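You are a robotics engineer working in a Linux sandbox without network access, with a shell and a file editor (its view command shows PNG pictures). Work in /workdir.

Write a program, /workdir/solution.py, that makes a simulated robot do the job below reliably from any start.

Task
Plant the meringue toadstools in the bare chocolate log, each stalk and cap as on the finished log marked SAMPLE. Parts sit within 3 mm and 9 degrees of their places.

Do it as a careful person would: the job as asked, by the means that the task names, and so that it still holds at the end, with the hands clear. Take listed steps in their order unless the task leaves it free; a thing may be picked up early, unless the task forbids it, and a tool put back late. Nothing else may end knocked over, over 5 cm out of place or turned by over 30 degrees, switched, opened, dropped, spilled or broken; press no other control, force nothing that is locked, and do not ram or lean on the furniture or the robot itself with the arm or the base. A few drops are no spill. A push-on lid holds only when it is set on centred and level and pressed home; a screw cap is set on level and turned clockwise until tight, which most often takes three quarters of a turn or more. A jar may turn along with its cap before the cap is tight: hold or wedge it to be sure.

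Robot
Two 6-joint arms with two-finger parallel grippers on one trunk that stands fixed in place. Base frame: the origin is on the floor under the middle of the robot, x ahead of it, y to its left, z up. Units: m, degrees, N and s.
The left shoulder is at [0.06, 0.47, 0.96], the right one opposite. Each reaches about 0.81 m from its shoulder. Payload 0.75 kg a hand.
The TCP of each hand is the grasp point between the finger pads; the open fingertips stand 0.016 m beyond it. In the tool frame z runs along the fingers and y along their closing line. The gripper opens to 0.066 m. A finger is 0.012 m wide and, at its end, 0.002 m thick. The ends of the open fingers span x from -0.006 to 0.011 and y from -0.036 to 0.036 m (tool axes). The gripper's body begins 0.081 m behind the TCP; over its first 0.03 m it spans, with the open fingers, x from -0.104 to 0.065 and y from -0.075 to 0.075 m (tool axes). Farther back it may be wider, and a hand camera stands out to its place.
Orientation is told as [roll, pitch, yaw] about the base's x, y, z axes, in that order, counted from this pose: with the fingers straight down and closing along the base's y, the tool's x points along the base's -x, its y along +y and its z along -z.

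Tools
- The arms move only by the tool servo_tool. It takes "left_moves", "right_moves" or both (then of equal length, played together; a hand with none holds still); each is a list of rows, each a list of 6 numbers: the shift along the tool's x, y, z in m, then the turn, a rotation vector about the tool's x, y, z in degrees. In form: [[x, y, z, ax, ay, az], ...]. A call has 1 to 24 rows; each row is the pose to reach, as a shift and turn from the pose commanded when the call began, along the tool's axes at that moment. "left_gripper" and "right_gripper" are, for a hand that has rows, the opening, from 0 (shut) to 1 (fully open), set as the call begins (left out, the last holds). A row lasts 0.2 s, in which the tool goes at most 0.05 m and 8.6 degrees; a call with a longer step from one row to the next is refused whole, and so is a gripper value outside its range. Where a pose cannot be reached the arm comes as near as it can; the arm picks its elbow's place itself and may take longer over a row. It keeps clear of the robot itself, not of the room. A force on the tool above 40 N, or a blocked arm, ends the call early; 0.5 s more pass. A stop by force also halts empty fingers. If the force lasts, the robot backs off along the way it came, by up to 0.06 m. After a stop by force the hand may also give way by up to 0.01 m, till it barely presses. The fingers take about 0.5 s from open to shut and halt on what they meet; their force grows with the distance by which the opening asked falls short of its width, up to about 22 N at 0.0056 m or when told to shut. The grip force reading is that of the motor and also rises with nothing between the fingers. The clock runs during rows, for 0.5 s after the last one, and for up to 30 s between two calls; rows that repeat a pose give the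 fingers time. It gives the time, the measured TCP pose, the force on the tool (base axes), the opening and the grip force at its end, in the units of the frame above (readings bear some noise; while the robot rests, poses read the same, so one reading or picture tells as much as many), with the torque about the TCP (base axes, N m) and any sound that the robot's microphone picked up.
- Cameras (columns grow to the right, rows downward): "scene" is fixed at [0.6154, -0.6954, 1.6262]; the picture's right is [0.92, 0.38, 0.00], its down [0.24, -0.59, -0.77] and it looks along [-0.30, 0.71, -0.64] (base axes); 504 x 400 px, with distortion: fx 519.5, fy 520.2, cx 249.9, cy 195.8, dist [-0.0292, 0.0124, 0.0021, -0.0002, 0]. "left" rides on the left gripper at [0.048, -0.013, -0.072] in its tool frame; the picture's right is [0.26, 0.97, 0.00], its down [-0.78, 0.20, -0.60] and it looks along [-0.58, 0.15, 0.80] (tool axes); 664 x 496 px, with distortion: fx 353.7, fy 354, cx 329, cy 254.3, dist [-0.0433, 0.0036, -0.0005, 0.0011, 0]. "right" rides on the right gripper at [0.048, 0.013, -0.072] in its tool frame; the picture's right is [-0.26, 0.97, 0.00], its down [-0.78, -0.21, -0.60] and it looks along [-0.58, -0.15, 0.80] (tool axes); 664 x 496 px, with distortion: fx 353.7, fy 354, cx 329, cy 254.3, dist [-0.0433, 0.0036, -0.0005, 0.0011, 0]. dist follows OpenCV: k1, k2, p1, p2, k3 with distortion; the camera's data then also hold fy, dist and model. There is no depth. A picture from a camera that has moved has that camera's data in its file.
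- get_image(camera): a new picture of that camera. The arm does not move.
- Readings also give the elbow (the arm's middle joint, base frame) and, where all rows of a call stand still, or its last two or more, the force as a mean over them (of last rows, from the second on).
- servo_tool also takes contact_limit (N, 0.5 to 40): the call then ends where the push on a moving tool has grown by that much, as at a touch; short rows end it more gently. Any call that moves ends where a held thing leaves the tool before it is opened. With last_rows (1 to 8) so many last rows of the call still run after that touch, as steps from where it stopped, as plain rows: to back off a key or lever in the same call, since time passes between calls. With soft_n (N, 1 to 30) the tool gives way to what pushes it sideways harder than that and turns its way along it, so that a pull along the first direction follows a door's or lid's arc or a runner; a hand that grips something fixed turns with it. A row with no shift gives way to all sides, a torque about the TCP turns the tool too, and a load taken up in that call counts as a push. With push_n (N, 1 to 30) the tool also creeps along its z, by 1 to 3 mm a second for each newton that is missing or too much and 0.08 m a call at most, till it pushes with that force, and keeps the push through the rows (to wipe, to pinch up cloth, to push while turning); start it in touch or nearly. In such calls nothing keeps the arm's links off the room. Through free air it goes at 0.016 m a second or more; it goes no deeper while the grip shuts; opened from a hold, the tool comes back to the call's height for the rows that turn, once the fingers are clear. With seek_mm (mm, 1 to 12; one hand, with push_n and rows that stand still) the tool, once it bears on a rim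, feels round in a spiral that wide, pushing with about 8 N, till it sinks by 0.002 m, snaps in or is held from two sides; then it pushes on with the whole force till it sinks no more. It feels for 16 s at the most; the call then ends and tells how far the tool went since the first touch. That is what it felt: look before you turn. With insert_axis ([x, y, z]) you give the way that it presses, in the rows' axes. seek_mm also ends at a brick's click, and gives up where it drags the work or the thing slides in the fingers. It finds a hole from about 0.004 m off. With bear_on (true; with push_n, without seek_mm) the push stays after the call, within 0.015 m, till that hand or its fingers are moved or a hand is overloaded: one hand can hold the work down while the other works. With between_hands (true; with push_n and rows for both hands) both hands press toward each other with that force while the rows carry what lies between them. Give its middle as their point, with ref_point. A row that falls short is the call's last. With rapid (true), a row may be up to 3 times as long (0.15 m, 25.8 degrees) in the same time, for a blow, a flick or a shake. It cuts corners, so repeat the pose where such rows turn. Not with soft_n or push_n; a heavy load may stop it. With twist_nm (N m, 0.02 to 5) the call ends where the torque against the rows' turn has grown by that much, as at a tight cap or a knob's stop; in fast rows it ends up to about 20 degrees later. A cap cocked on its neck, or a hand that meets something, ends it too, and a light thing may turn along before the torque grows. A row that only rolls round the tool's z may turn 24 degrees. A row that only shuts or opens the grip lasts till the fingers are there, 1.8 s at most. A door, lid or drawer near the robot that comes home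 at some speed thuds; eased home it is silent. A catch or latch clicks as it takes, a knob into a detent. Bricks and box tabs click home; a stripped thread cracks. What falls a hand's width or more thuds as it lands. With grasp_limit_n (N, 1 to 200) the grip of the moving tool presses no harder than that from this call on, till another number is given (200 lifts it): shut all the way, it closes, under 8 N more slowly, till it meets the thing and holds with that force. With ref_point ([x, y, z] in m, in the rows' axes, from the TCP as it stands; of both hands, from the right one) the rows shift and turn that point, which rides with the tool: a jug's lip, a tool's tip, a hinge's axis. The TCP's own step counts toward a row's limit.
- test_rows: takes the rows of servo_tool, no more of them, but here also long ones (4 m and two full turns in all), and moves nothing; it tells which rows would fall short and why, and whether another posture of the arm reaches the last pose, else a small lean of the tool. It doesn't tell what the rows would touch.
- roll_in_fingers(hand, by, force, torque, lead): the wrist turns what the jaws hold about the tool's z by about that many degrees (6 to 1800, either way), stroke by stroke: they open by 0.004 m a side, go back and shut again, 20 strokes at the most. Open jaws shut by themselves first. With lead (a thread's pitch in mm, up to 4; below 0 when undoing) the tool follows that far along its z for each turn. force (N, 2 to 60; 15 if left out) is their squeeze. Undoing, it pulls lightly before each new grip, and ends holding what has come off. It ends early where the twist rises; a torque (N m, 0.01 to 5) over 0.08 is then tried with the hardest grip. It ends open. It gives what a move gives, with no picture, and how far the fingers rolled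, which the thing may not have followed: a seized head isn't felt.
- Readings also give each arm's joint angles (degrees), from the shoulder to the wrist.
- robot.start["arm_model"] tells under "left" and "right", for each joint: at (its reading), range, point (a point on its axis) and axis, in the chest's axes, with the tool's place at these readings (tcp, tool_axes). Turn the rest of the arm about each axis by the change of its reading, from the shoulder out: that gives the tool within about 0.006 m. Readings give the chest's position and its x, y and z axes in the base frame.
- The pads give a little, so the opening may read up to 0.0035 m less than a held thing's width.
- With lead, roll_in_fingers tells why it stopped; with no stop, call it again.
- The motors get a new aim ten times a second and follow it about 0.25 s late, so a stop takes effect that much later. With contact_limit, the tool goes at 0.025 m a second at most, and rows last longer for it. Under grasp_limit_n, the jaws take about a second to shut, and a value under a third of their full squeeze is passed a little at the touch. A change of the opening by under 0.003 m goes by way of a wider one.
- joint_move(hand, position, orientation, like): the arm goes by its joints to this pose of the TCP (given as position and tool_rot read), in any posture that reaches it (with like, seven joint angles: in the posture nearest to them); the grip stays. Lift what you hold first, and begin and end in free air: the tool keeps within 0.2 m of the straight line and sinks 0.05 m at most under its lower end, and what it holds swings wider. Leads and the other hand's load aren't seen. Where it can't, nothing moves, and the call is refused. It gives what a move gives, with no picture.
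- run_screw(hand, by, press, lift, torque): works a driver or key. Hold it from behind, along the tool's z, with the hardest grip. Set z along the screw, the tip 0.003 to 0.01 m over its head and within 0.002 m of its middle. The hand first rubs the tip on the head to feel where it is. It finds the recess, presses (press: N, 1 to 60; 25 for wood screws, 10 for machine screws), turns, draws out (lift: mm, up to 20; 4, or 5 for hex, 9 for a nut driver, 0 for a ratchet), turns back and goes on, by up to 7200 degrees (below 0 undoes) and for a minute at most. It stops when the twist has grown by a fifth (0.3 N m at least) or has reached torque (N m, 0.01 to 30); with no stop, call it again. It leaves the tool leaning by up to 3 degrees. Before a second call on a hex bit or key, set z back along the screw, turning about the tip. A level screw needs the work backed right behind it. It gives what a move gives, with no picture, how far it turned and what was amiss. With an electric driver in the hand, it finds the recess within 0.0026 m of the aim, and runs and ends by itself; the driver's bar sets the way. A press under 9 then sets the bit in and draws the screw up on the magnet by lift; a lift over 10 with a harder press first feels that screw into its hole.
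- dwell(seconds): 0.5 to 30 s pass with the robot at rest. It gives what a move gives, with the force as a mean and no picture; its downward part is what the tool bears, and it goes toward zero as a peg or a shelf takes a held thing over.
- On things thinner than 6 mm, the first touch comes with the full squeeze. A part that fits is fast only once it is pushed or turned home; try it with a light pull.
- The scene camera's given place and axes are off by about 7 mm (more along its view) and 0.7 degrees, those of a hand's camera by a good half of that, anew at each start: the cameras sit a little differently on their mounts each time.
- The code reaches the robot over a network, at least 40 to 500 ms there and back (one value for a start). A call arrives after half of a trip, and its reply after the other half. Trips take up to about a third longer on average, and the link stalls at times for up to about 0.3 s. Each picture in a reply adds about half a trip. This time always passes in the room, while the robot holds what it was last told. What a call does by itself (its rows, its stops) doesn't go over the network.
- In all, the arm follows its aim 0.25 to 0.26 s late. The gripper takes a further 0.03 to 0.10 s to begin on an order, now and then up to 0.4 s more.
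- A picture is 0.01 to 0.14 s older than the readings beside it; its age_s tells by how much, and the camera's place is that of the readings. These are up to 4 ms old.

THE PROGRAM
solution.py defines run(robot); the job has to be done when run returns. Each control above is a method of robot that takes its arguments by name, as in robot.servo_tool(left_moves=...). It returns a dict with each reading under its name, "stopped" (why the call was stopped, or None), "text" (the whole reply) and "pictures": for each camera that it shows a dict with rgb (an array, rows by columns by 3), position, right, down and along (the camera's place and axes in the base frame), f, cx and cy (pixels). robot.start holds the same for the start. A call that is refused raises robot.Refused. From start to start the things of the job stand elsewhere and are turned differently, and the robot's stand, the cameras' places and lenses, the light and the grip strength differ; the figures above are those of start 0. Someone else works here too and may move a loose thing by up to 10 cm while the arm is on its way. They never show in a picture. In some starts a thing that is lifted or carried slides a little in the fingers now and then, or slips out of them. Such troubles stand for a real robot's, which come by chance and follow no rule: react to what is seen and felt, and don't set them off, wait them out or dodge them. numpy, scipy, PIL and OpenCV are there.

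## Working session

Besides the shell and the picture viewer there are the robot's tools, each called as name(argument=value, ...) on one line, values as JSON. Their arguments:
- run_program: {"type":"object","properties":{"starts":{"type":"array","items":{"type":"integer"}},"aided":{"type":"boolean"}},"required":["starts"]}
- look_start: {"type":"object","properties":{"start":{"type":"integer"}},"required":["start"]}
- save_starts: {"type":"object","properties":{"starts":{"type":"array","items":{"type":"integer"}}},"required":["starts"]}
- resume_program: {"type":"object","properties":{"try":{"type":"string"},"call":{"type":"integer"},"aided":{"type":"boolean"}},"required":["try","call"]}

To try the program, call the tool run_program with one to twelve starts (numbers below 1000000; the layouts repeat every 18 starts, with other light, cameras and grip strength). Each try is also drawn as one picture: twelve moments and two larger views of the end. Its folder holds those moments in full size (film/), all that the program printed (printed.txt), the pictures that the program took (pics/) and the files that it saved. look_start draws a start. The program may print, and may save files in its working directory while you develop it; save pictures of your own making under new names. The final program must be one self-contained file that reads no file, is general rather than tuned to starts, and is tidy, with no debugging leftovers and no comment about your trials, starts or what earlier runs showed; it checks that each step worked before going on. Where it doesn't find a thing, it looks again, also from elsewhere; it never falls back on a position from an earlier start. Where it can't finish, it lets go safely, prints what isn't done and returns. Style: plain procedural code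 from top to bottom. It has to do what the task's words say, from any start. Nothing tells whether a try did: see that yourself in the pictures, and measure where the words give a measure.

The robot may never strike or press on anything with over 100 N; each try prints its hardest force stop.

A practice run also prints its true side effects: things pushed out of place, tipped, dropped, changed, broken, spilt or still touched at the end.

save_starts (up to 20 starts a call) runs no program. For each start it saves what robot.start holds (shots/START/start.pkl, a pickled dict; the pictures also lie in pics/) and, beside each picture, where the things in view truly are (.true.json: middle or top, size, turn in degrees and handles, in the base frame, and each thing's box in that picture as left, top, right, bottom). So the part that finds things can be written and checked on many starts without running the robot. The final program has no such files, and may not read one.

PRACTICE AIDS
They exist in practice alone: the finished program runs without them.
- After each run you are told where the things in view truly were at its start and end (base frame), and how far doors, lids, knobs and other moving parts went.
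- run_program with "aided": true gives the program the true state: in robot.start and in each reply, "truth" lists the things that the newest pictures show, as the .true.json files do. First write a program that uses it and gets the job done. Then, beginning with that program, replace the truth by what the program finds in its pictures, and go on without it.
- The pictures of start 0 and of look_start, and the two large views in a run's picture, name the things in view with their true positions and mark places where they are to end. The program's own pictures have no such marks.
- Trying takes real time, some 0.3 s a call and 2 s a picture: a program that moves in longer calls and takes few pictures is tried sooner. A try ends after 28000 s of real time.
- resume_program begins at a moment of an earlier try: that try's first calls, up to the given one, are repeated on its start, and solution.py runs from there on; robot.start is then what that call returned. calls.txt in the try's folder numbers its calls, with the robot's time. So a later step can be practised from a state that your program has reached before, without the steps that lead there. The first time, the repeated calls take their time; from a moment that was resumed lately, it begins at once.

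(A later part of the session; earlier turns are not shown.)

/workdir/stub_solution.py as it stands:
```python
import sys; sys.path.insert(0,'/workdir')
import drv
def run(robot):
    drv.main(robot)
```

View /workdir/runs/029_start111/film.png

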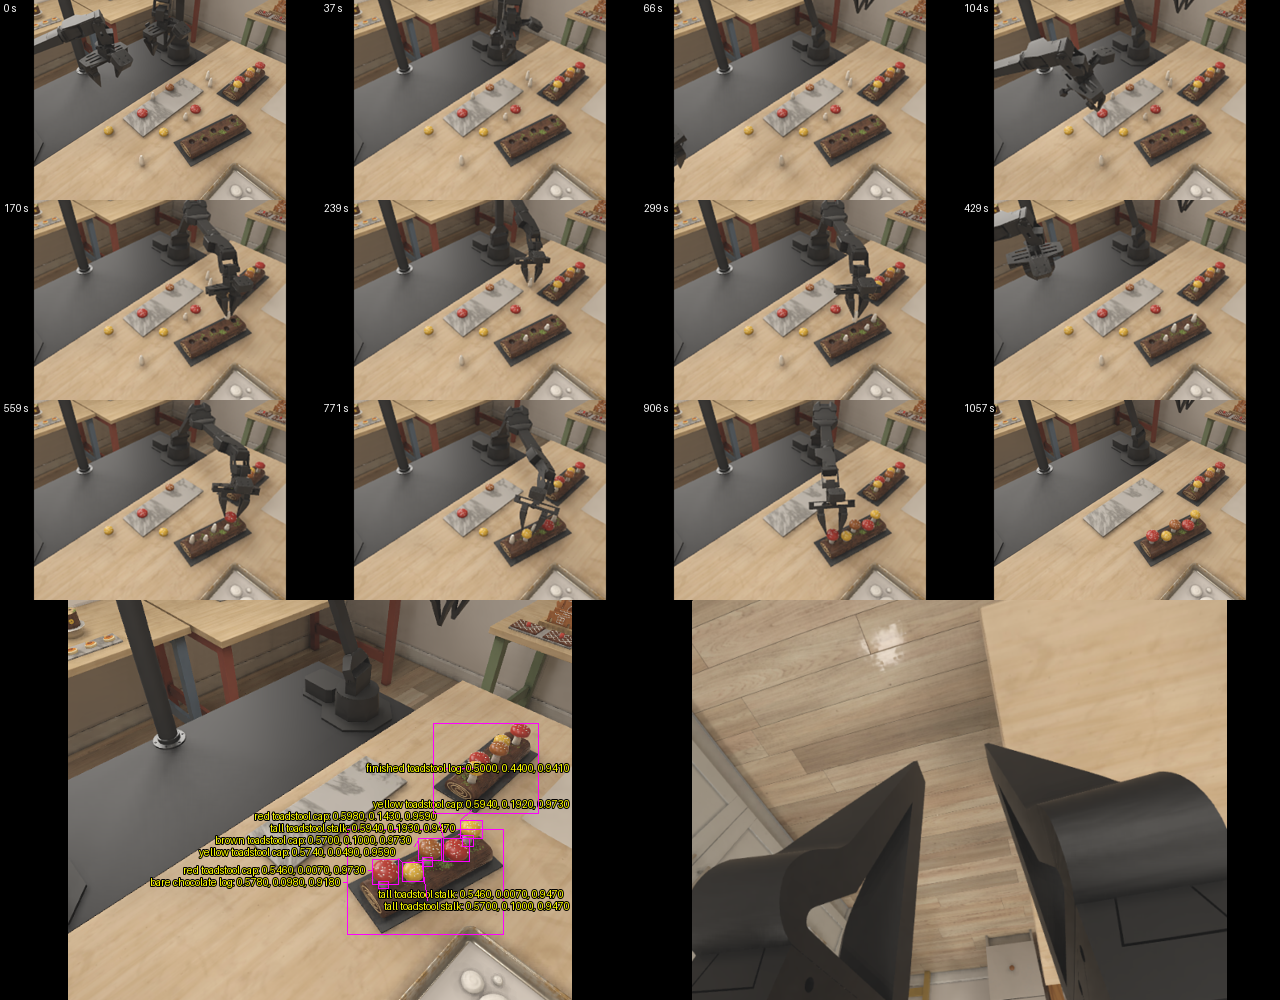

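```bash
cd /workdir; ls runs/029_start111 runs/029_start111/film | head -50; sed -n 520,1000p solution.py
```

```text
runs/029_start111:
calls.txt
film
film.png
pics
printed.txt
solution.py

runs/029_start111/film:
00_0s.png
01_37s.png
02_66s.png
03_104s.png
04_170s.png
05_239s.png
06_299s.png
07_429s.png
08_559s.png
09_771s.png
10_906s.png
11_1057s.png
        return points, normals, offsets, np.clip(peak / 0.03, 0, 1), size

    points, normals = rim(arm["tool_in_camera"])
    shifts = np.mgrid[-12:13:1.5, -12:13:1.5, -18:19:2.0].reshape(3, -1).T / 1000
    outside, inside = (sample(grey, project(view, points + shifts[:, None] + d * normals), 0.5)
                       for d in (0.0015, -0.0015))
    guess = shifted(arm["tool_in_camera"], shifts[np.clip(outside - inside, -0.3, 0.3).sum(1).argmax()])
    arm["tool_in_camera"], share = fit_edges([view], edges, guess, np.r_[[0.003] * 3, [0.004] * 3], (8, 4, 3))
    arm["errors"][6:12] = gap(np.eye(4), inverse(arm["tool_in_camera"] @ arm["mount"]))
    return share > 0.6


# ---------------------------------------------------------------- self-calibration

# How large an arm's errors may be, and how far a single view may lie off the arm's model.
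ERROR_SPREAD = np.r_[np.radians([0.7] * 3 + [2.5] * 3), [0.001] * 3, np.radians([0.3] * 3 + [1.5] * 2)]
VIEW_SPREAD = np.r_[[0.0004] * 3, np.radians([0.05] * 3)]


def features(view):
    """Rays and descriptors of the view's distinct spots."""
    if "features" not in view:
        green = view["rgb"][..., 1] / np.percentile(view["rgb"][..., 1], 98)
        grey = np.clip(235 * green ** 0.6, 0, 255).astype(np.uint8)
        free = 1 - finger_mask(view, margin=8)
        spots, words = cv2.SIFT_create(2000, contrastThreshold=0.012).detectAndCompute(grey, free)
        pixels = np.array([s.pt for s in spots]) - 0.25
        view["features"] = rays(view, pixels), np.sqrt(words / words.sum(1, keepdims=True))
    return view["features"]


def matches(a, b):
    """The indices of the features that two views share."""
    (rays_a, words_a), (rays_b, words_b) = features(a), features(b)
    agreement = words_a @ words_b.T
    rows, best, back = np.arange(len(words_a)), agreement.argmax(1), agreement.argmax(0)
    first = 1 - agreement[rows, best]
    agreement[rows, best] = 0
    keep = (first < 0.64 * (1 - agreement.max(1))) & (back[best] == rows)
    i, j = rows[keep], best[keep]
    if len(i) >= 20:
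        fits = cv2.findEssentialMat(rays_a[i, :2], rays_b[j, :2], np.eye(3), cv2.RANSAC, 0.999, 0.003, 300)[1]
        if fits is not None and fits.sum() >= 15:
            return i[fits[:, 0] > 0], j[fits[:, 0] > 0]
    return i[:0], j[:0]


def tracks(views):
    """Sightings of common points: which view, which point, and the ray."""
    firsts = np.cumsum([0] + [len(features(v)[0]) for v in views])
    links = [np.zeros((0, 2), int)]
    for a, view in enumerate(views):
        for b in range(a):
            if view["camera"][:3, 2] @ views[b]["camera"][:3, 2] > 0.3:
                i, j = matches(view, views[b])
                links.append(np.c_[i + firsts[a], j + firsts[b]])
    links = np.vstack(links)
    graph = sparse.coo_matrix((np.ones(len(links)), links.T), shape=(firsts[-1],) * 2)
    label = connected_components(graph, directed=False)[1]
    seer = np.repeat(np.arange(len(views)), np.diff(firsts))
    seers = np.bincount(np.unique(np.c_[label, seer], axis=0)[:, 0])
    keep = ((seers >= 2) & (seers >= 0.75 * np.bincount(label)))[label]
    return seer[keep], np.unique(label[keep], return_inverse=True)[1], np.vstack([features(v)[0] for v in views])[keep]


def block_rows(blocks, columns, width):
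    """Sparse matrix whose k-th pair of rows holds blocks[k] in block column columns[k]."""
    shape = (2 * len(blocks), width * blocks.shape[2])
    return sparse.bsr_matrix((blocks, columns, np.arange(len(blocks) + 1)), shape=shape).tocsr()


def calibrate(arms, views):
    """Bundle adjustment of both arms' errors; returns the well-seen points and the share of sightings that fit."""
    seer, point, ray = tracks(views)
    count, points_count = len(views), point.max() + 1
    cameras = np.array([v["camera"] for v in views])
    ways = unit(np.einsum("nij,nj->ni", cameras[seer, :3, :3], ray))
    ranges = np.where(ways[:, 2] < -0.15, 0.28 / np.maximum(-ways[:, 2], 0.15), 1.5)
    points = np.zeros((points_count, 3))
    np.add.at(points, point, cameras[seer, :3, 3] + ranges[:, None] * ways)
    points /= np.bincount(point)[:, None]

    coupling = np.c_[np.zeros((6 * count, 28)), np.eye(6 * count)]
    for k, view in enumerate(views):
        arm, first = view["arm"], 14 * HANDS.index(view["arm"]["hand"])
        here = true_camera(arm, view["q"])
        for e, change in enumerate(np.eye(14) * 1e-4):
            coupling[6 * k:6 * k + 6, first + e] = gap(here, true_camera(arm, view["q"], arm["errors"] + change)) / 1e-4
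    stiffness = 1 / np.r_[ERROR_SPREAD, ERROR_SPREAD, np.tile(VIEW_SPREAD, count)] ** 2
    state = expected = np.r_[arms["left"]["errors"], arms["right"]["errors"], np.zeros(6 * count)]

    for scale in [30] * 4 + [12] * 4 + [5] * 4 + [2] * 4 + [0.8] * 8:
        for k, hand in enumerate(HANDS):
            arms[hand]["errors"] = state[14 * k:14 * k + 14].copy()
        for view, offset in zip(views, state[28:].reshape(-1, 6)):
            view["camera"] = nudged(true_camera(view["arm"], view["q"]), offset)
        cameras = np.array([v["camera"] for v in views])[seer]
        reach = points[point] - cameras[:, :3, 3]
        local = np.einsum("nji,nj->ni", cameras[:, :3, :3], reach)
        depth = np.maximum(local[:, 2:], 0.03)
        focal = views[0]["focal"][0]
        miss = focal * (local[:, :2] / depth - ray[:, :2])
        weight = (local[:, 2] > 0.03) / np.hypot(1, length(miss) / scale) / max(0.5, scale / 3)
        slope = np.concatenate([np.broadcast_to(np.eye(2), (len(ray), 2, 2)), -(local[:, :2] / depth)[..., None]], 2)
        by_point = (focal * weight / depth[:, 0])[:, None, None] * slope @ cameras[:, :3, :3].transpose(0, 2, 1)
        by_camera = block_rows(np.concatenate([-by_point, by_point @ cross_matrix(reach)], 2), seer, count)
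        normal = np.zeros((points_count, 3, 3))
        np.add.at(normal, point, by_point.transpose(0, 2, 1) @ by_point)
        spread = np.linalg.inv(normal + np.eye(3) * (10 + 1e-6 * np.trace(normal, axis1=1, axis2=2))[:, None, None])
        solve_points = sparse.bsr_matrix((spread, np.arange(points_count), np.arange(points_count + 1))).tocsr()
        by_point = block_rows(by_point, point, points_count)
        residual, mixed = (miss * weight[:, None]).ravel(), by_camera.T @ by_point
        reduced = (by_camera.T @ by_camera - mixed @ solve_points @ mixed.T).toarray()
        pull = by_camera.T @ residual - mixed @ (solve_points @ (by_point.T @ residual))
        step = -np.linalg.solve(coupling.T @ reduced @ coupling + np.diag(stiffness),
                                coupling.T @ pull + stiffness * (state - expected))
        state = state + step
        points -= (solve_points @ (by_point.T @ residual + mixed.T @ (coupling @ step))).reshape(-1, 3)

    good = length(miss) < 1.2
    sure = (np.bincount(point, good) >= 3) & (np.trace(spread, axis1=1, axis2=2) < 0.004 ** 2)
    return points[sure], good.mean()


# ---------------------------------------------------------------- shapes

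STALKS = {"short": 0.036, "tall": 0.050}                        # heights
CAPS = {"yellow": 0.0176, "brown": 0.0196, "red": 0.0216}       # radii
FAMILIES = [list(STALKS)] + [[cap] for cap in CAPS]             # kinds that share a colour
UPTURNED = {"upturned " + cap: cap for cap in CAPS}             # a cap shows its white underside then
CAP_HEIGHT, STALK_RADIUS = 0.0185, 0.009
SPOKES = np.array([(np.cos(a), np.sin(a), 0) for a in np.linspace(0, 2 * np.pi, 28, endpoint=False)])


def lathe(profile):
    """The corners of a round solid, from its profile of radii and heights in mm."""
    return np.vstack([r * SPOKES + z * UP for r, z in profile]) / 1000


def stalk_shape(h):
    return [lathe([(7.7, 0), (9, 1.4), (9, 12), (8.4, h / 2), (6.8, h - 12), (5.2, h - 9.8)]),
            lathe([(5.2, h - 10), (5.2, h - 3), (3, h)])]


def cap_shape(r):
    return [lathe([(r - 1.5, 0.3), (r, 2)] + [(r * np.cos(a), 7.5 + 11 * np.sin(a)) for a in np.linspace(0, 1.45, 8)])]


# Convex pieces of each kind of part, standing on the origin with z up.
SHAPES = ({kind: stalk_shape(1000 * height) for kind, height in STALKS.items()}
          | {kind: cap_shape(1000 * radius) for kind, radius in CAPS.items()})


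# ---------------------------------------------------------------- colours

def raw_tones(view):
    """Red and blue against green, and green itself, as logarithms; NaN on the fingers."""
    red, green, blue = cv2.split(np.log(cv2.GaussianBlur(view["rgb"].astype(np.float32), (0, 0), 0.8) + 2))
    result = cv2.merge([red - green, blue - green, green])
    result[finger_mask(view, margin=3) > 0] = np.nan
    return result


def learn_wood(arm, views):
    """The table fills most of what the survey shows; its hue is this camera's reference for all colours."""
    seen = np.vstack([raw_tones(view)[:200:4, ::4].reshape(-1, 3) for view in views])
    seen = seen[np.isfinite(seen[:, 0])]
    arm["wood"] = np.median(seen[seen[:, 2] > np.median(seen[:, 2]) - 0.3], 0)
    for _ in range(5):
        arm["wood"] = np.median(seen[length((seen - arm["wood"])[:, :2]) < 0.05], 0)


def tones(view):
    """Redness, blueness and brightness compared with the table's wood."""
    if "tones" not in view:
        result = raw_tones(view) - view["arm"]["wood"]
        upper = result[:300:4, ::4].reshape(-1, 3)
        wood = upper[(length(upper[:, :2]) < 0.035) & (upper[:, 2] > -0.5), 2]
        result[..., 2] -= np.percentile(wood, 65) if len(wood) > 200 else 0.1
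        view["tones"] = result.astype(np.float16)
    return view["tones"]


def ramp(value, zero, one):
    return np.clip((value - zero) / (one - zero), 0, 1)


def marble_tint(coolness, on_board):
    """Meringue is only a little warmer than marble, so the board's own tint in this picture sets the limit."""
    seen = coolness[on_board & (np.abs(coolness - 0.16) < 0.02)]
    marble = np.median(seen) if len(seen) > 3000 else 0.158
    return np.where(on_board, 0.85 * ramp(coolness - marble, -0.02, -0.007), 0.3 * ramp(coolness, 0.122, 0.147))


def likeness(view, stuff):
    """How much each pixel looks like that stuff, from 0 to 1."""
    stuff = "meringue" if stuff in STALKS else stuff
    if stuff not in view:
        red, blue, light = cv2.split(tones(view).astype(np.float32))
        if stuff == "pale":
            result = ramp(blue, 0.02, 0.07) * ramp(red, -0.01, -0.045) * ramp(light, -0.7, -0.4)
        elif stuff == "meringue":
            result = likeness(view, "pale") * (1 - marble_tint(blue - 0.07 * np.maximum(light, 0), view["marble"] > 0))
        elif stuff == "red":
            result = ramp(red, 0.22, 0.5) * ramp(blue, -0.15, -0.03)
        elif stuff == "brown":
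            result = ramp(red, 0.12, 0.23) * ramp(red, 0.5, 0.4) * ramp(blue, -0.04, -0.16) * ramp(light, -1.2, -0.9)
        elif stuff == "yellow":
            result = ramp(blue, -0.12, -0.4) * ramp(red, 0.22, 0.14) * ramp(red, -0.12, -0.04)
        elif stuff in UPTURNED:
            glare = ramp(view["rgb"].min(2), 240.0, 250.0)
            result = np.minimum(likeness(view, UPTURNED[stuff]) + np.maximum(likeness(view, "meringue"), glare), 1)
        elif stuff == "wood":
            result = ramp(np.hypot(red, blue), 0.08, 0.04) * ramp(light, -0.6, -0.4)
        else:
            result = ramp(light, -0.25, -0.6)
        if stuff in CAPS:
            flecks = cv2.getStructuringElement(cv2.MORPH_ELLIPSE, (7, 7))
            filled = cv2.morphologyEx(np.nan_to_num(result), cv2.MORPH_CLOSE, flecks)
            result = np.where(np.isnan(result), np.nan, filled)
        view[stuff] = result.astype(np.float16)
    return view[stuff]


def edges_across(view, points, normals, reach, stuff=None):
    """The sharpest changes of colour across an outline, as fit_edges needs them; best with that stuff inside only."""
    if "plain" not in view:
        view["plain"] = np.where(np.isnan(tones(view)), np.nan, view["rgb"]).astype(np.float16)
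    colours, size = scan(view, view["plain"], points, normals, reach)
    slope = ndimage.gaussian_filter1d(colours, 1.5, axis=1, order=1) / (colours.mean(2, keepdims=True) / 2 + 70)
    nearness = np.exp(-0.3 * np.linspace(-1, 1, slope.shape[1]) ** 2)
    strength = ((slope ** 2).sum(2) + 24 * slope.var(2)) ** 0.25 * nearness
    if stuff:
        aside = 2.5 * size[:, None] * normals
        inner = scan(view, likeness(view, "pale" if stuff in STALKS else stuff), points - aside, normals, reach)[0]
        outer = scan(view, likeness(view, stuff), points + aside, normals, reach)[0]
        strength *= (0.1 + inner) * (1 - 0.7 * np.nan_to_num(outer))
    offsets, peak = strongest(strength)
    seen = np.isfinite(strength[:, strength.shape[1] // 2])
    return points[seen], normals[seen], offsets[seen], ramp(peak, 0.04, 0.13)[seen], size[seen]


def from_above(views, stuff, grid, farthest=0.45):
    """What each view shows of that stuff at the grid's points; NaN where it does not see them."""
    layers = [sample(likeness(view, stuff), project(view, grid), np.nan) for view in views]
    return np.array([np.where(length(grid - view["camera"][:3, 3]) < farthest, layer, np.nan)
                     for view, layer in zip(views, layers)])


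def mean_seen(values, axis=0, damping=0.01):
    return np.nansum(values, axis) / (np.isfinite(values).sum(axis) + damping)


# ---------------------------------------------------------------- logs and board

# Sizes of the plate under each log, of the marble board, and of a log counted from the table.
PLATE, BOARD, LOG = (0.28, 0.11, 0.003), (0.36, 0.125, 0.008), (0.25, 0.076, 0.035)
HOLES = np.array([(0.096 - 0.048 * k, 0.008 * (-1) ** k, LOG[2]) for k in range(5)])
HOLE_RADIUS, HOLE_DEPTH, SOCKET_DEPTH = 0.01025, 0.013, 0.008
HALF_TURN = np.diag([-1.0, -1.0, 1.0, 1.0])

# A grid over all of the table that the hands can work on.
CELL = 0.004
TABLE = np.stack(np.meshgrid(np.arange(0.16, 0.78, CELL), np.arange(-0.62, 0.74, CELL), [0.0], indexing="ij"),
                 -1)[:, :, 0]


def block(size, where):
    """The corners of a box that stands on that pose."""
    corners = np.mgrid[-1:2:2, -1:2:2, 0:3:2].reshape(3, -1).T * size / 2
    return apply(where, corners)


def upright(place, yaw=0.0):
    return pose(turn([0, 0, yaw]), place)


def table_level(points):
    """A first idea of the table's height: most of the well-seen points lie on or just above it."""
    heights = points[(points[:, 0] > 0.25) & (points[:, 0] < 0.7), 2]
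    return np.percentile(heights, 15) - 0.005


def find_slabs(views, stuff, size, level, count):
    """Rough poses of the flat rectangles of that stuff that lie on the table."""
    inner = mean_seen(from_above(views, stuff, TABLE + level * UP))
    outer = mean_seen(from_above(views, "wood", TABLE + level * UP))
    offsets = np.stack(np.meshgrid(*[np.arange(-55, 56) * CELL] * 2, indexing="ij"), -1)
    yaws, scores = np.radians(np.arange(0, 180, 3)), []
    for yaw in yaws:
        beyond = (np.abs(offsets @ turn([0, 0, yaw])[:2, :2]) - np.array(size[:2]) / 2).max(2)
        inside, ring = 1.0 * (beyond < 0), 1.0 * (beyond >= 0) * (beyond < 0.016)
        scores.append(cv2.filter2D(inner - outer, -1, inside / inside.sum(), borderType=cv2.BORDER_CONSTANT)
                      + cv2.filter2D(outer - inner, -1, ring / ring.sum(), borderType=cv2.BORDER_CONSTANT))
    best, score, found = np.argmax(scores, 0), np.max(scores, 0), []
    while len(found) < count and score.max() > 0.8:
        cell = np.unravel_index(score.argmax(), score.shape)
        found.append(upright(TABLE[cell] + level * UP, yaws[best[cell]]))
        score[(np.abs(apply(inverse(found[-1]), TABLE)[..., :2]) < 0.8 * np.array(size[:2])).all(2)] = 0
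    return found


def fit_slab(views, stuff, size, guess, load=None):
    """A flat rectangle's pose from its outline, which a load of the given size may partly hide."""
    def edges(view, where, reach):
        cover = [block(load, where)] if load else []
        return edges_across(view, *outline(view, [block(size, where)], 120, cover), reach, stuff)

    near = [view for view in views if length(view["camera"][:3, 3] - guess[:3, 3]) < 0.5]
    return fit_edges(near, edges, guess, np.r_[[0.005] * 3, 0.002, 0.002, 0.05], (16, 10, 6, 4, 3))[0]


def facing(views, log):
    """The log's pose or its half turn, whichever has the holes where the pictures show them."""
    disc = np.array([(r * np.cos(a), r * np.sin(a), 0) for r in (0.003, 0.007) for a in np.arange(8) * np.pi / 4])
    options = [log, log @ HALF_TURN]
    steep = [view for view in views if unit(view["camera"][:3, 3] - log[:3, 3])[2] > 0.5]
    light = [np.nanmean([sample(tones(view)[..., 2], project(view, apply(option, HOLES[:, None] + disc)), np.nan)
                         for view in steep]) for option in options]
    return options[np.argmin(light)]


def rim_edges(view, log, holes, reach):
    points = apply(log, (HOLES[holes][:, None] + HOLE_RADIUS * SPOKES).reshape(-1, 3))
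    along = np.tile(np.cross(SPOKES, UP), (len(holes), 1)) @ log[:3, :3].T
    return edges_across(view, points, unit(np.cross(along, points - view["camera"][:3, 3])), reach)


def hole_seen(view, log, hole):
    """Whether the view shows the hole's dark disc where the log's pose has it."""
    shifts, red = shift_grid(0.015, 0.001), tones(view)[..., 0] + tones(view)[..., 2]
    inner, outer = (sample(red, project(view, apply(log, HOLES[hole] + shifts[:, None] + radius * SPOKES)), np.nan)
                    for radius in (HOLE_RADIUS - 0.002, HOLE_RADIUS + 0.002))
    contrast = mean_seen(np.clip(outer - inner, -0.3, 0.3), 1, damping=3)
    return contrast.max() > 0.13 and length(shifts[contrast.argmax()]) < 0.0035


def fit_log(views, guess, holes, spread):
    """The log's pose from its plate's outline and the rims of these empty holes."""
    def edges(view, where, reach):
        found = [edges_across(view, *outline(view, [block(PLATE, where)], 150, [block(LOG, where)]), reach, "dark")]
        if holes:
            found.append(rim_edges(view, where, holes, min(reach, 5)))
        return [np.concatenate(column) for column in zip(*found)]

    return fit_edges(views, edges, guess, spread, (14, 8, 5, 3))[0]


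# ---------------------------------------------------------------- parts

SUNK = HOLE_DEPTH - 0.0005      # so much of a planted stalk is hidden
LYING = 92                      # the lean of a stalk on its side


def solids(kind, where, sunk=0.0):
    """The part's convex pieces, without so much of its foot as is sunk in a hole."""
    return [apply(where, np.maximum(piece, [-1, -1, sunk])) for piece in SHAPES[kind]]


def pieces_of(parts):
    return [piece for part in parts for piece in solids(part["kind"], part["pose"])]


def middle(kind, where):
    return apply(where, UP * STALKS.get(kind, CAP_HEIGHT) / 2)


def skin(view, kind, where):
    """The stuff that a part at that pose shows to the view."""
    from_below = apply(inverse(where), view["camera"][:3, 3])[2] < 0
    return "upturned " + kind if kind in CAPS and from_below else kind


def seeing(views, place, count=5):
    """The nearest views that show the place clear of the fingers."""
    clear = [view for view in views if length(view["camera"][:3, 3] - place) < 0.5
             and np.isfinite(sample(tones(view), project(view, place[None]), np.nan)).all()]
    return sorted(clear, key=lambda view: length(view["camera"][:3, 3] - place))[:count]


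def shift_grid(reach, step, heights=(0.0,)):
    steps = np.arange(-round(reach / step), round(reach / step) + 1) * step
    return np.stack(np.meshgrid(steps, steps, heights), -1).reshape(-1, 3)


def best_match(views, kind, guess, shifts=np.zeros((1, 3)), sunk=0.0, band=0.0025):
    """The shift of the guess whose outline best parts the part's colour from its surroundings: contrast and pose."""
    contrasts = [np.zeros((len(shifts), 0))]
    for view in views:
        points, normals = outline(view, solids(kind, guess, sunk), 30)
        if len(points):
            image = likeness(view, skin(view, kind, guess))
            deep, inner, outer = (sample(image, project(view, points + shifts[:, None] + d * normals), np.nan)
                                  for d in (-0.005, -0.002, band))
            contrasts.append((deep + inner) / 2 - outer)
    score = mean_seen(np.hstack(contrasts), 1, damping=8)
    return score.max(), shifted(guess, shifts[score.argmax()])


def fit_part(views, kind, guess, spread, sunk=0.0):
    """The pose at which the part's outline lies on the pictures' edges, and the share of it that does."""
    def edges(view, where, reach):
        return edges_across(view, *outline(view, solids(kind, where, sunk), 80), reach, skin(view, kind, where))

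    nearest = min(length(view["camera"][:3, 3] - guess[:3, 3]) for view in views)
    return fit_edges(views, edges, guess, spread, (int(np.clip(1.5 / nearest, 6, 14)), 6, 4, 3))


def refit(views, kind, guess, reach, spread, sunk=0.0):
    """A part's pose within reach of the guess, and a score: a part that is truly there gets about 1.3 to 2."""
    contrast, where = best_match(views, kind, guess, shift_grid(reach, 0.002), sunk)
    if contrast < 0.15:
        return guess, 0.0
    where, share = fit_part(views, kind, where, spread, sunk)
    return where, share + best_match(views, kind, where, sunk=sunk)[0]


def best_fits(views, kind, guesses, shifts, count, sunk=0.0):
    """Poses and scores that the most promising of these guesses lead to."""
    rough = [best_match(views, kind, guess, shifts, sunk, band=0.0035) for guess in guesses]
    finer = [best_match(views, kind, guess, shift_grid(0.006, 0.002, (-0.002, 0, 0.002)), sunk)[1]
             for _, guess in sorted(rough, key=lambda match: -match[0])[:count]]
    return [refit(views, kind, guess, 0, np.r_[0.004, 0.004, 0.003, [0.15] * 3], sunk) for guess in finer]


def attitudes(tilts, step):
    """Every way of leaning by these tilts, all round in that step (degrees)."""
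    return [turn([0, 0, yaw]) @ turn([0, np.radians(tilt), 0])
            for tilt in tilts for yaw in np.radians(np.arange(0, 360, step if tilt % 180 else 360))]


def resting(kind, spot, attitude=np.eye(3)):
    """The part's pose in that attitude, its middle over the spot and its lowest point as high as the spot."""
    where = pose(attitude)
    return shifted(where, spot - middle(kind, where) * [1, 1, 0] - np.vstack(solids(kind, where))[:, 2].min() * UP)


def part_at(job, views, kind, spot, ways):
    """The best fit of that kind of part resting near the spot in one of these ways."""
    heights = np.unique(np.round(surface(job, spot + shift_grid(0.016, 0.016)) - spot[2], 3))
    fits = best_fits(views, kind, [resting(kind, spot, way) for way in ways], shift_grid(0.012, 0.004, heights), 4)
    parts = [loose_part(job, kind, *fit) for fit in fits]
    grounded = [part for part in parts if -0.008 < part["float"] < 0.005]
    return max(grounded, key=lambda part: part["score"], default=dict(parts[0], score=0))


def loose_part(job, kind, where, score):
    """A part's record. 'float' is how far it seems to hover over what it rests on, 'sunk' how deep it is in a hole."""
    if lean(where) < 7 or (lean(where) > 167 and kind in CAPS):
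        flat = np.eye(3) if lean(where) < 7 else FINGERS_DOWN
        where = pose(flat, middle(kind, where) - middle(kind, pose(flat)))
    part = {"kind": kind, "pose": where, "score": score, "float": 0, "sunk": 0}
    x, y, z = apply(inverse(job["log"]), where[:3, 3])
    if length(HOLES[:, :2] - [x, y]).min() < 0.012 and z < 0.08:
        part["sunk"] = np.clip(LOG[2] - z - 0.0005, 0, SUNK)
    else:
        part["float"] = room(job, np.vstack(solids(kind, where)))[0].min()
    return part


def find_parts(job, views, kinds, area, thorough=False):
    """Parts of these kinds in that area of the table that aren't known yet; if thorough, also those that lie askew."""
    if kinds[0] in STALKS:
        stuff, ways = kinds[0], attitudes((0, LYING), 15) + attitudes((45, 65, 115, 135) * thorough, 30)
    else:
        stuff, ways = "upturned " * thorough + kinds[0], attitudes((0,) + (20, 40, 65, 150, 180) * thorough, 45)
    ground = TABLE + surface(job, TABLE)[..., None] * UP
    layer = mean_seen(from_above(views, stuff, ground + 0.012 * UP), damping=0.4)
    blobs = ndimage.gaussian_filter(layer, 1) - ndimage.gaussian_filter(layer, 7)
    peaks = np.argwhere((blobs == ndimage.maximum_filter(blobs, 5)) & (blobs > 0.17) & area)
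    known, found = standing(job), []
    for cell in sorted(map(tuple, peaks), key=lambda cell: -blobs[cell])[:24]:
        centre = ground[cell] + 0.012 * UP
        near = seeing(views, centre, 4)
        if len(near) >= min(len(views), 2) and all(distance_to(part, centre) > 0.004 for part in known + found):
            best = max((part_at(job, near, kind, ground[cell], ways) for kind in kinds), key=lambda part: part["score"])
            least = 1.62 if remote(job, centre) else 1.4 if thorough else 1.25
            if best["score"] > least and is_new(known + found, best):
                found.append(best)
    return found
```

look_start(start=111)

```text
t: 0.0
left_position: [0.2618, 0.1252, 1.1219]
left_tool_rot: [0.5, 0.3, -0.1]
left_contact_force: [-0.4, -0.7, -0.3]
left_ft_torque: [0.03, 0.01, 0.03]
left_grip_width: 0.0657
left_finger_force: 0.0
left_joint angles: [59.6, 10.2, 0.0, 64.9, 0.0, 105.5, 59.5]
left_elbow: [0.1189, 0.3732, 1.2443]
right_position: [0.2682, -0.1106, 1.1219]
right_tool_rot: [-0.6, 0.3, 0.1]
right_contact_force: [0.7, -0.5, 0.2]
right_ft_torque: [-0.02, 0.05, 0.0]
right_grip_width: 0.0662
right_finger_force: 0.0
right_joint angles: [59.9, 13.9, 0.0, 59.7, 0.0, 107.1, 59.8]
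right_elbow: [0.1239, -0.355, 1.2383]
chest position: [-0.0001, 0.0002, 0.9601]
chest axes: [[1.0, 0.0, 0.0], [0.0, 1.0, 0.0], [0.0, 0.0, 1.0]]
pictures: runs/030_start111/pics/000_scene.png, runs/030_start111/pics/000_right.png, runs/030_start111/pics/000_left.png
```

```bash
cd /workdir; sed -n 1000,1480p solution.py
```

```text
def remote(job, place):
    """Far from the board and the bare log, a doubtful find is more likely some other thing."""
    return all(beyond_edge(size, where, place) > 0.25 for size, where in slabs(job) if where is not job["sample"])


def is_new(known, part):
    return all(distance_to(other, middle(part["kind"], part["pose"])) > 0.003 for other in known)


def distance_to(part, points):
    """About how far the points lie outside the part."""
    kind, local = part["kind"], apply(inverse(part["pose"]), points)
    height, side, along = STALKS.get(kind, CAP_HEIGHT), length(local[..., :2]), local[..., 2]
    if kind in STALKS:
        side = side - np.interp(along, [0.012, height - 0.012, height], [STALK_RADIUS, 0.0075, 0.005])
    else:
        side = side - CAPS[kind] * np.interp(along, [0.008, 0.013, height], [1, 0.9, 0.45])
    return box_distance(np.stack([side, np.abs(along - height / 2) - height / 2], -1))


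def box_distance(beyond):
    return length(np.maximum(beyond, 0)) + np.minimum(np.moveaxis(beyond, -1, 0).copy().max(0), 0)


def seat(log, hole, stalk=None):
    """Where a stalk stands in that hole or, given that stalk's kind, where the cap sits on it."""
    rise = STALKS[stalk] - SOCKET_DEPTH if stalk else 0
    return pose(place=apply(log, HOLES[hole] + (rise - HOLE_DEPTH) * UP))


def toadstool(log, slot):
    """The slot's stalk and cap as they are meant to be on that log."""
    return [{"kind": slot["stalk"], "pose": seat(log, slot["hole"])},
            {"kind": slot["cap"], "pose": seat(log, slot["hole"], slot["stalk"])}]


def in_place(kind, where, meant):
    """Whether a part is at its place, as nearly as the pictures can tell."""
    miss = middle(kind, where) - middle(kind, meant)
    return bool(length(miss[:2]) < 0.004 and abs(miss[2]) < 0.003 and lean(where) < 9)


def at_seat(views, kind, meant):
    """Pose and score of such a part at its place, where it may sit properly or be caught askew."""
    proper = refit(views, kind, meant, 0.004, np.r_[0.0015, 0.0015, 0.0006, [0.015] * 3], SUNK * (kind in STALKS))
    mouth, inside = (HOLE_DEPTH, 0.002) if kind in STALKS else (SOCKET_DEPTH, 0.006)
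    guesses = [pose(way, meant[:3, 3] + mouth * UP - inside * way[:, 2]) for way in attitudes((0, 20, 40), 45)]
    caught = [(where, score) for where, score in best_fits(views, kind, guesses, shift_grid(0.004, 0.004), 3)
              if score > proper[1] + 0.1 and (lean(where) > 9 or length(gap(meant, where)[:2]) > 0.005)]
    return max(caught, key=lambda fit: fit[1], default=proper)


def read_toadstools(views, log):
    """For each hole of the log the stalk and cap that the pictures show best: contrast, stalk, cap."""
    return [max((best_match(seeing(views, middle(cap, where), 6), cap, where, shift_grid(0.002, 0.002))[0], stalk, cap)
                for stalk in STALKS for cap in CAPS for where in [seat(log, hole, stalk)])
            for hole in range(len(HOLES))]


# ---------------------------------------------------------------- room for the hand

def lattice(low, high, step):
    axes = [np.linspace(a, b, int((b - a) / step) + 2) for a, b in zip(low, high)]
    return np.stack(np.meshgrid(*axes), -1).reshape(-1, 3)


# Points all over the gripper's rail, its two camera housings and the wrist, and over one finger.
BODY = np.vstack([lattice((-0.027, -0.076, -0.106), (0.024, 0.076, -0.08), 0.018),
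                  lattice((0.04, -0.024, -0.092), (0.066, 0.024, -0.068), 0.016),
                  lattice((-0.105, -0.028, -0.135), (-0.05, 0.028, -0.098), 0.02),
                  lattice((-0.035, -0.028, -0.22), (0.028, 0.028, -0.115), 0.03)])
FINGER_POINTS = np.vstack([(1 - s) * FINGER[0][:4] + s * FINGER[0][4:] for s in np.linspace(0, 1, 10) ** 1.3]
                          + [FINGER[1]])


def hand_points(opening):
    finger = FINGER_POINTS + [0, opening / 2, 0]
    return np.vstack([finger, finger * [1, -1, 1], BODY])


def slabs(job):
    """Size and pose of both logs, their plates and the board."""
    logs = [(size, job[log]) for log in ("log", "sample") for size in (PLATE, LOG)]
    return logs + [(BOARD, board) for board in job["boards"]]


def standing(job):
    """Everything small that the hand could knock over."""
    on_logs = [toadstool(job["sample"], slot) + toadstool(job["log"], slot)[:slot["planted"]] for slot in job["slots"]]
    return sum(on_logs, job["parts"])


def beyond_edge(size, where, points):
    """How far the points lie outside a slab, seen from above."""
    local = apply(inverse(where), points * [1, 1, 0] + where[2, 3] * UP)
    return box_distance(np.abs(local[..., :2]) - np.array(size[:2]) / 2)


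def surface(job, points):
    """The height of the table, the board or a log under each point."""
    return np.max([np.where(beyond_edge(size, where, points) < 0, where[2, 3] + size[2], job["level"])
                   for size, where in slabs(job)], 0)


def room(job, points, skip=None):
    """The points' distances from the table, board and logs, and from the small things on them, up to 3 cm."""
    firm, frail = np.minimum(points[..., 2] - job["level"], 0.03), np.full(points.shape[:-1], 0.03)
    for size, where in slabs(job):
        low = points[..., 2] < where[2, 3] + size[2] + 0.03
        beyond = np.abs(apply(inverse(where), points[low]) - size[2] / 2 * UP) - np.array(size) / 2
        firm[low] = np.minimum(firm[low], box_distance(beyond))
    for part in standing(job):
        near = length(points - part["pose"][:3, 3]) < STALKS.get(part["kind"], 0.025) + 0.03
        if part is not skip and near.any():
            frail[near] = np.minimum(frail[near], distance_to(part, points[near]))
    return firm, frail


def table_cells(points):
    cells = np.round((points[..., :2] - TABLE[0, 0, :2]) / CELL).astype(int)
    return tuple(np.moveaxis(np.clip(cells, 0, np.array(TABLE.shape[:2]) - 1), -1, 0))


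def free_spots(job, skip=None):
    """Well-spread places on the table or the board where a part can be set down, the roomiest first."""
    spots = TABLE[job["level ground"]]
    spots[:, 2] = surface(job, spots)
    space = np.min([beyond_edge(PLATE, job[log], spots) for log in ("log", "sample")], 0) + 0.015
    for part in job["parts"]:
        if part is not skip:
            space = np.minimum(space, length((spots - middle(part["kind"], part["pose"]))[:, :2]))
    chosen = []
    while len(chosen) < 20 and space.max(initial=0) > 0.05:
        chosen.append(spots[space.argmax()])
        space[length(spots - chosen[-1]) < 0.05] = 0
    return chosen


# ---------------------------------------------------------------- choosing grips

HEADINGS = np.array([upright([0, 0, 0], a) for a in np.radians(np.arange(0, 360, 10))])
LOWEST_TIP = {"short": 0.015, "tall": 0.02} | dict.fromkeys(CAPS, 0.0022)      # over the part's base
PAD = np.array([0.0032, 0, 0.016])                                             # middle of the fingertips
CAP_RIM = 0.0055                                                               # where a cap is widest
RELEASE_PLAY = 0.008            # by how much the fingers open to let go
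SHORT_OF_SEAT = 0.0015          # a part is let go so far over its seat
EXTRA_MOVE = 4                  # costs are in points; an easy move has about one
EASE = 0.002                    # by how much a move under way may cut into the margins that it was planned with


def side_grip(kind, tilt, depth, cost):
    """A grip across the part: the fingers tilted from its axis and reaching past that by the depth."""
    axes, pad = hand_axes(0, tilt), PAD - depth * UP
    height = LOWEST_TIP[kind] - ((FINGER[0][:4] - pad) @ axes[2]).min()
    if kind in CAPS and abs(tilt) > 60:
        height = CAP_RIM
    return {"pose": pose(axes, UP * height - axes @ pad), "width": 2 * CAPS.get(kind, STALK_RADIUS), "cost": cost}


def end_grip(kind, side):
    """A grip on both ends of a stalk."""
    axes = np.c_[[0, side, 0], side * UP, [1, 0, 0]]
    return {"pose": pose(axes, middle(kind, np.eye(4)) - axes @ (PAD - 0.004 * UP)), "width": STALKS[kind], "cost": 4}


def grips_for(part):
    """Grips that suit the way the part rests; each one's pose is the tool's in the part's frame."""
    kind = part["kind"]
    if kind in STALKS and lean(part["pose"]) > 45:
        tilts = (-50, -45, -40, -35, 45, 50, 55, 60, *range(70, 131, 10), *range(-130, -69, 10))
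        return [side_grip(kind, tilt, 0.0038, 0.5) for tilt in tilts] + [end_grip(kind, side) for side in (1, -1)]
    if lean(part["pose"]) > 45:
        return [side_grip(kind, tilt, 0.004, 0.5) for tilt in range(-180, 180, 5)]
    tilts = range(0 if lean(part["pose"]) < 25 else -30, 61, 5)
    return [side_grip(kind, tilt, 0.002 if kind in CAPS else 0.007, ((tilt - 15) / 35) ** 2) for tilt in tilts]


def squared(where):
    """The same part's pose, turned about its axis so that its y axis is level."""
    axis = where[:3, 2]
    level = unit(np.cross(UP, axis)) if abs(axis[2]) < 0.999 else unit(np.cross(axis, [1, 0, 0]))
    return pose(np.c_[np.cross(level, axis), level, axis], where[:3, 3])


def tool_options(job, arm, where, grips, ease):
    """For each grip on a part at that pose, the tool poses all round it and how hard they are for the arm."""
    tools = (squared(where) @ HEADINGS @ np.array(grips)[:, None]).reshape(-1, 4, 4)
    raised = tools + np.outer([0, 0, 0.025, 0], [0, 0, 0, 1])
    lowest = (tools[:, 2, :3] @ BODY.T).min(1) + tools[:, 2, 3]
    reached = stretch(arm, raised) < STRETCH - 0.004 + 3 * ease
    usable = reached & (tools[:, 2, 2] < -0.35) & (lowest > job["level"] + 0.004)
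    cost = np.full(len(tools), np.inf)
    if usable.any():
        q, allowed = rough_posture(arm, tools[usable])
        effort = (4 * ramp(stretch(arm, raised[usable]), 0.55, STRETCH) ** 2 + (q[:, 3] / 1.5) ** 2 + (q[:, 5] / 2) ** 2
                  + ramp(q[:, 4], 0.6, 0.3) + 2 * ramp(q[:, 4], 1.85, 2.1))
        cost[usable] = np.where(allowed & rough_posture(arm, raised[usable])[1], effort, np.inf)
    return list(zip(tools.reshape(len(grips), -1, 4, 4), cost.reshape(len(grips), -1)))


def best_tool(job, tools, cost, opening, ease, skip=None, seen_high=0.0):
    """The easiest of these tool poses that has room, also on the way down to it: its cost and the pose, or None."""
    hand = hand_points(opening)
    doubt = np.interp(hand[:, 2], [-0.08, 0.016], [0.005, 0])
    best = (np.inf, None)
    for k in np.argsort(cost):
        if not cost[k] < best[0]:
            break
        points = apply(tools[k], hand) + (np.array([0, 0.012, 0.025]) - seen_high)[:, None, None] * UP
        if (points[0, :, 2] - doubt).min() > job["level"] - ease:
            firm, frail = (distance - doubt for distance in room(job, points, skip))
            if firm.min() > 0.0008 - ease / 2 and frail.min() > 0.002 - ease:
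                crowding = (4 * np.exp(-frail.min() / 0.005) + 2 * np.exp(-firm[:, hand[:, 2] < -0.02].min() / 0.005)
                            + 3 * job["clutter"][table_cells(points[0, -len(BODY):])].any())
                best = min(best, (cost[k] + crowding, tools[k]), key=lambda option: option[0])
    return best


def leaving(job, arm, where, ease):
    """The easiest tool pose that has the held part at that pose: its cost and the pose, or None."""
    options = tool_options(job, arm, where, [inverse(arm["load"]["pose"])], ease)[0]
    return best_tool(job, *options, arm["load"]["width"] + RELEASE_PLAY, ease)


def cheapest(plans):
    return min(filter(None, plans), key=lambda plan: plan["cost"], default=None)


def plan_move(job, part, goal, ease, skip, limit=np.inf):
    """The easiest way for one hand to take the part to the goal, or None if there is none under the limit."""
    grips, options, best = grips_for(part), [], None
    for arm in job["arms"].values():
        failures = job["failures"].count((arm["hand"], part["kind"]))
        ends = [tool_options(job, arm, end["pose"], [grip["pose"] for grip in grips], ease) for end in (part, goal)]
        for grip, takes, gives in zip(grips, *ends):
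            cost = grip["cost"] + failures * job["chance"].uniform(0, 3)
            options.append((cost + takes[1].min() + gives[1].min(), cost, arm, grip, takes, gives))
    for least, cost, arm, grip, takes, gives in sorted(options, key=lambda option: option[0]):
        if not least < limit:
            break
        cost += best_tool(job, *gives, grip["width"] + RELEASE_PLAY, ease, skip)[0]
        for play, pinch in ((0.014, 0), (0.008, 1)):
            if cost + pinch + takes[1].min() < limit:
                opening = grip["width"] + play
                taking, tool = best_tool(job, *takes, opening, ease, skip, np.clip(part["float"], -0.002, 0.002))
                if cost + pinch + taking < limit:
                    limit = cost + pinch + taking
                    best = {"cost": limit, "part": part, "goal": goal, "arm": arm, "grip": grip, "tool": tool,
                            "opening": opening, "ease": ease}
    return best


def slot_goal(job, slot, kind):
    """A goal tells where a part is let go, and from how much higher it has to be lowered straight."""
    part = toadstool(job["log"], slot)[kind in CAPS]
    return {"pose": shifted(part["pose"], SHORT_OF_SEAT * UP), "slot": slot,
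            "depth": (SOCKET_DEPTH if kind in CAPS else HOLE_DEPTH) - SHORT_OF_SEAT}


def spot_goal(where):
    return {"pose": where, "depth": 0.0, "slot": None}


def on_log(job, part):
    return beyond_edge(LOG, job["log"], middle(part["kind"], part["pose"])) < 0.003


def plan_relay(job, part, goal, ease, limit=np.inf):
    """A move to a free spot from which the part is easier to take on: upright if possible, else lying a better way."""
    kind, spots, fallen, best = part["kind"], free_spots(job, part), lean(part["pose"]) > 45, None
    stages = [(upright(spot), goal, EXTRA_MOVE, 8 if fallen or on_log(job, part) else np.inf) for spot in spots]
    if fallen:
        # A cap that is let go on its edge topples onto its base, the more surely the less it leans.
        for tilt, drop, risk in [(LYING, 0, 0)] if kind in STALKS else [(62, 0.012, 0), (62, 0.022, 1), (70, 0.012, 4)]:
            stages += [(resting(kind, spot + drop * UP, way), spot_goal(upright(spot)), 3 * EXTRA_MOVE + risk, np.inf)
                       for way in attitudes((tilt,), 45) for spot in spots]
    for rest, onward, extra, stranded in stages:
        first = limit > extra + 2 and plan_move(job, part, spot_goal(rest), ease, part, limit - extra)
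        if first:
            cost = first["cost"] + extra
            then = onward and plan_move(job, dict(part, pose=rest, float=0), onward, ease, part, limit - cost)
            cost += then["cost"] if then else stranded
            if cost < limit:
                best, limit = dict(first, cost=cost), cost - 0.5
    return best


def plan_clearing(job, ease):
    """A move that takes a stray part off the log, the topmost first; or None."""
    strays = [part for part in job["parts"] if on_log(job, part)]
    for part in sorted(strays, key=lambda part: -middle(part["kind"], part["pose"])[2]):
        goals = [slot_goal(job, slot, kind) for _, slot, kind in wanted(job) if kind == part["kind"]]
        plan = plan_relay(job, part, goals[0] if goals else None, ease)
        if plan:
            return plan
    return None


def wanted(job):
    """The parts still to be planted: rank, slot and kind. Low things come first, as they stand in nobody's way."""
    return [(2 * step + (slot["stalk"] == "tall"), slot, kind) for slot in job["slots"]
            for step, kind in enumerate((slot["stalk"], slot["cap"])) if step >= slot["planted"]]


def pairings(job, kind, ease):
    """Which loose part of that kind best goes to which slot: rank, part, goal and the plan of a direct move."""
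    needs = [(rank, slot_goal(job, slot, kind)) for rank, slot, other in wanted(job) if other == kind]
    parts = [part for part in job["parts"] if part["kind"] == kind]
    plans = [[plan_move(job, part, goal, ease, part) for _, goal in needs] for part in parts]
    costs = [[(min(plan["cost"], 11) if plan else 12) + 100 * max(0, 1.45 - part["score"]) for plan in row]
             for row, part in zip(plans, parts)]
    return [(needs[n][0], parts[p], needs[n][1], plans[p][n])
            for p, n in zip(*linear_sum_assignment(np.reshape(costs, (len(parts), len(needs)))))]


def next_plan(job):
    """The next move toward the finished log, with narrower margins where there is no other way; or None."""
    for ease in (0, EASE, 2 * EASE):
        clearing = plan_clearing(job, ease)
        if clearing:
            return clearing
        for rank in sorted({rank for rank, _, _ in wanted(job)}):
            kinds = sorted({kind for other, _, kind in wanted(job) if other == rank})
            pairs = [pair[1:] for kind in kinds for pair in pairings(job, kind, ease)
                     if pair[0] == rank and pair[2]["slot"]["planted"] == rank // 2]
            best = cheapest(plan for _, _, plan in pairs)
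            if best is None or best["cost"] > 2 * EXTRA_MOVE:
                for part, goal, _ in pairs:
                    best = plan_relay(job, part, goal, ease, best["cost"] if best else np.inf) or best
            if best:
                return best
    return None


# ---------------------------------------------------------------- survey

# For the left hand, mirrored for the right: x, y, z, heading, tilt.
SURVEY = np.array([(0.26, 0.44, 1.16, 10, -8), (0.42, 0.44, 1.13, 0, 0), (0.40, 0.38, 1.14, -85, 0),
                   (0.34, 0.34, 1.11, -20, -10), (0.44, 0.28, 1.09, -10, 22), (0.42, 0.20, 1.12, -35, 5),
                   (0.34, 0.18, 1.12, 45, 0), (0.23, 0.28, 1.16, -5, 0), (0.25, 0.16, 1.15, 0, -5),
                   (0.30, 0.08, 1.08, -50, 22), (0.40, 0.12, 1.12, -85, 15), (0.47, 0.12, 1.08, -40, 36)])
VARIATIONS = np.array([(0, 0, 0, 0, 0), (-0.02, 0.02, 0, 18, -4), (0.01, -0.02, 0, -18, 4)])
PARKING = (0.27, 0.52, 1.17, 0, 0)


def station(arm, x, y, z, heading, tilt):
    """A tool pose given as for the left hand."""
    side = np.sign(arm["shoulder"][1])
    return within_reach(arm, pose(hand_axes(side * heading, tilt), [x, side * y, z]))


def sweep(robot, arm, goal):
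    return follow(robot, arm, sweep_to(arm, arm["q"], posture_for(arm, goal)))


def survey(job):
    """Pictures of the whole table by one hand after the other, each time from somewhat different places."""
    robot, views = job["robot"], []
    for arm in job["arms"].values():
        for place in SURVEY + VARIATIONS[job["surveys"] % len(VARIATIONS)]:
            sweep(robot, arm, station(arm, *place))
            views.append(take_view(robot, arm))
        sweep(robot, arm, station(arm, *PARKING))
    job["surveys"] += 1
    return views


# ---------------------------------------------------------------- taking stock

def mark_marble(job, view):
    view["marble"] = silhouette(view, [block(BOARD, board) for board in job["boards"]], margin=4)
    return view


def look(job, arm):
    return mark_marble(job, take_view(job["robot"], arm))


def hidden(view, covers, margin=4):
    """The view with whatever these solids cover left out."""
    result = {key: view[key] for key in ("arm", "q", "camera", "opening", "rgb", "focal", "centre", "dist", "marble")}
    result["tones"] = np.where(silhouette(view, covers, margin)[..., None] > 0, np.nan, tones(view)).astype(np.float16)
    return result


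def unobscured(job, view, place):
    """The view without the things that stand in front of that place."""
    eye = view["camera"][:3, 3]
    front = [part for part in standing(job) for spot in [middle(part["kind"], part["pose"])]
             if length((spot - place)[:2]) > 0.025 and length((spot - eye)[:2]) < length((place - eye)[:2])]
    return hidden(view, pieces_of(front))


def find_fixtures(job, views):
    """Note the board and the table's level; returns the two logs' poses, or fewer if they aren't seen."""
    logs = [fit_slab(views, "dark", PLATE, guess, load=LOG)
            for guess in find_slabs(views, "dark", PLATE, job["level"], 2)]
    if len(logs) == 2:
        job["level"] = np.mean([log[2, 3] for log in logs])
        job["boards"] = [fit_slab(views, "pale", BOARD, guess)
                         for guess in find_slabs(views, "pale", BOARD, job["level"], 1)]
    for view in views:
        mark_marble(job, view)
    return logs


def read_sample(job, views, logs):
    """Tell the finished log from the bare one and note what belongs in each hole; False if that isn't clear."""
    readings = [(read_toadstools(views, finished), finished, bare)
                for log, bare in (logs, logs[::-1]) for finished in (log, log @ HALF_TURN)]
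    toadstools, finished, bare = max(readings, key=lambda reading: sum(contrast for contrast, _, _ in reading[0]))
    if min(toadstools)[0] < 0.25:
        return False
    job["sample"], job["log"] = finished, facing(views, bare)
    job["slots"] = [{"hole": hole, "stalk": stalk, "cap": cap, "planted": 0}
                    for hole, (_, stalk, cap) in enumerate(toadstools)]
    print("sample:", ", ".join("%s on %s" % (cap, stalk) for _, stalk, cap in toadstools))
    return True


def follow_logs(job, logs):
    """Take over the logs' new poses: each is the nearer one, and faces the way it did."""
    before = [job["log"], job["sample"]]
    logs = min(logs, logs[::-1], key=lambda pair: sum(length(gap(old, new)[:3]) for old, new in zip(before, pair)))
    job["log"], job["sample"] = (new if old[:3, 0] @ new[:3, 0] > 0 else new @ HALF_TURN
                                 for old, new in zip(before, logs))


def slot_views(job, views, slot):
    place = seat(job["log"], slot["hole"], slot["stalk"])[:3, 3]
    return [unobscured(job, view, place) for view in seeing(views, place, 6)]


def exposure(view, part):
    """The share of the part's outline that the view shows."""
    points = outline(view, solids(part["kind"], part["pose"]), 30)[0]
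    return np.isfinite(sample(tones(view), project(view, points), np.nan)).mean()


def close_views(job, views, slot):
    """If the views show the slot badly, two more from either side, as steep as the nearer arm can take them."""
    top = toadstool(job["log"], slot)[slot["planted"] > 1]
    if sum(exposure(view, top) for view in slot_views(job, views, slot)) > 3:
        return []
    place, more = middle(top["kind"], top["pose"]), []
    arm = min(job["arms"].values(), key=lambda arm: length(arm["shoulder"] - place))
    take_turn(job, arm)
    for side in (-35, 35):
        axes = [hand_axes(bearing(arm, place) + side, tilt) for tilt in range(0, 41, 5)]
        tools = [pose(way, place - 0.15 * way[:, 2]) for way in axes]
        tool = next((tool for tool in tools if stretch(arm, tool) < STRETCH - 0.01), within_reach(arm, tools[-1]))
        follow(job["robot"], arm, route(job, arm, tool, hand_points(arm["opening"])))
        more.append(look(job, arm))
    return more


def inspect_slot(job, views, slot):
    """Count what sits properly in the slot; what sits there badly, or is of the wrong kind, is a loose part."""
    near, slot["planted"] = slot_views(job, views, slot), 0
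    for step, kinds in ((1, CAPS), (0, STALKS)):
        meant = toadstool(job["log"], slot)[step]
        where, score, kind = max(((*at_seat(near, kind, meant["pose"]), kind) for kind in kinds),
                                 key=lambda fit: fit[1] + 0.15 * (fit[2] == meant["kind"]))
        if score > 1.2:
            right = kind == meant["kind"] and in_place(kind, where, meant["pose"])
            slot["planted"] = step + right
            if not right:
                job["parts"].append(loose_part(job, kind, where, score))
            return


def map_table(job, views):
    """Where the table or the board is flat and empty, and where things stand that are no part of the job."""
    known = [block(*slab) for slab in slabs(job)] + pieces_of(standing(job))
    grid = TABLE + job["level"] * UP
    wood = from_above(views, "wood", grid, 0.6)
    for view, layer in zip(views, wood):
        layer[sample(silhouette(view, known, margin=8), project(view, grid)) > 0] = np.nan
    foreign = np.isfinite(wood).any(0) & ~(wood > 0.4).any(0) & (TABLE[..., 0] > 0.4)
```

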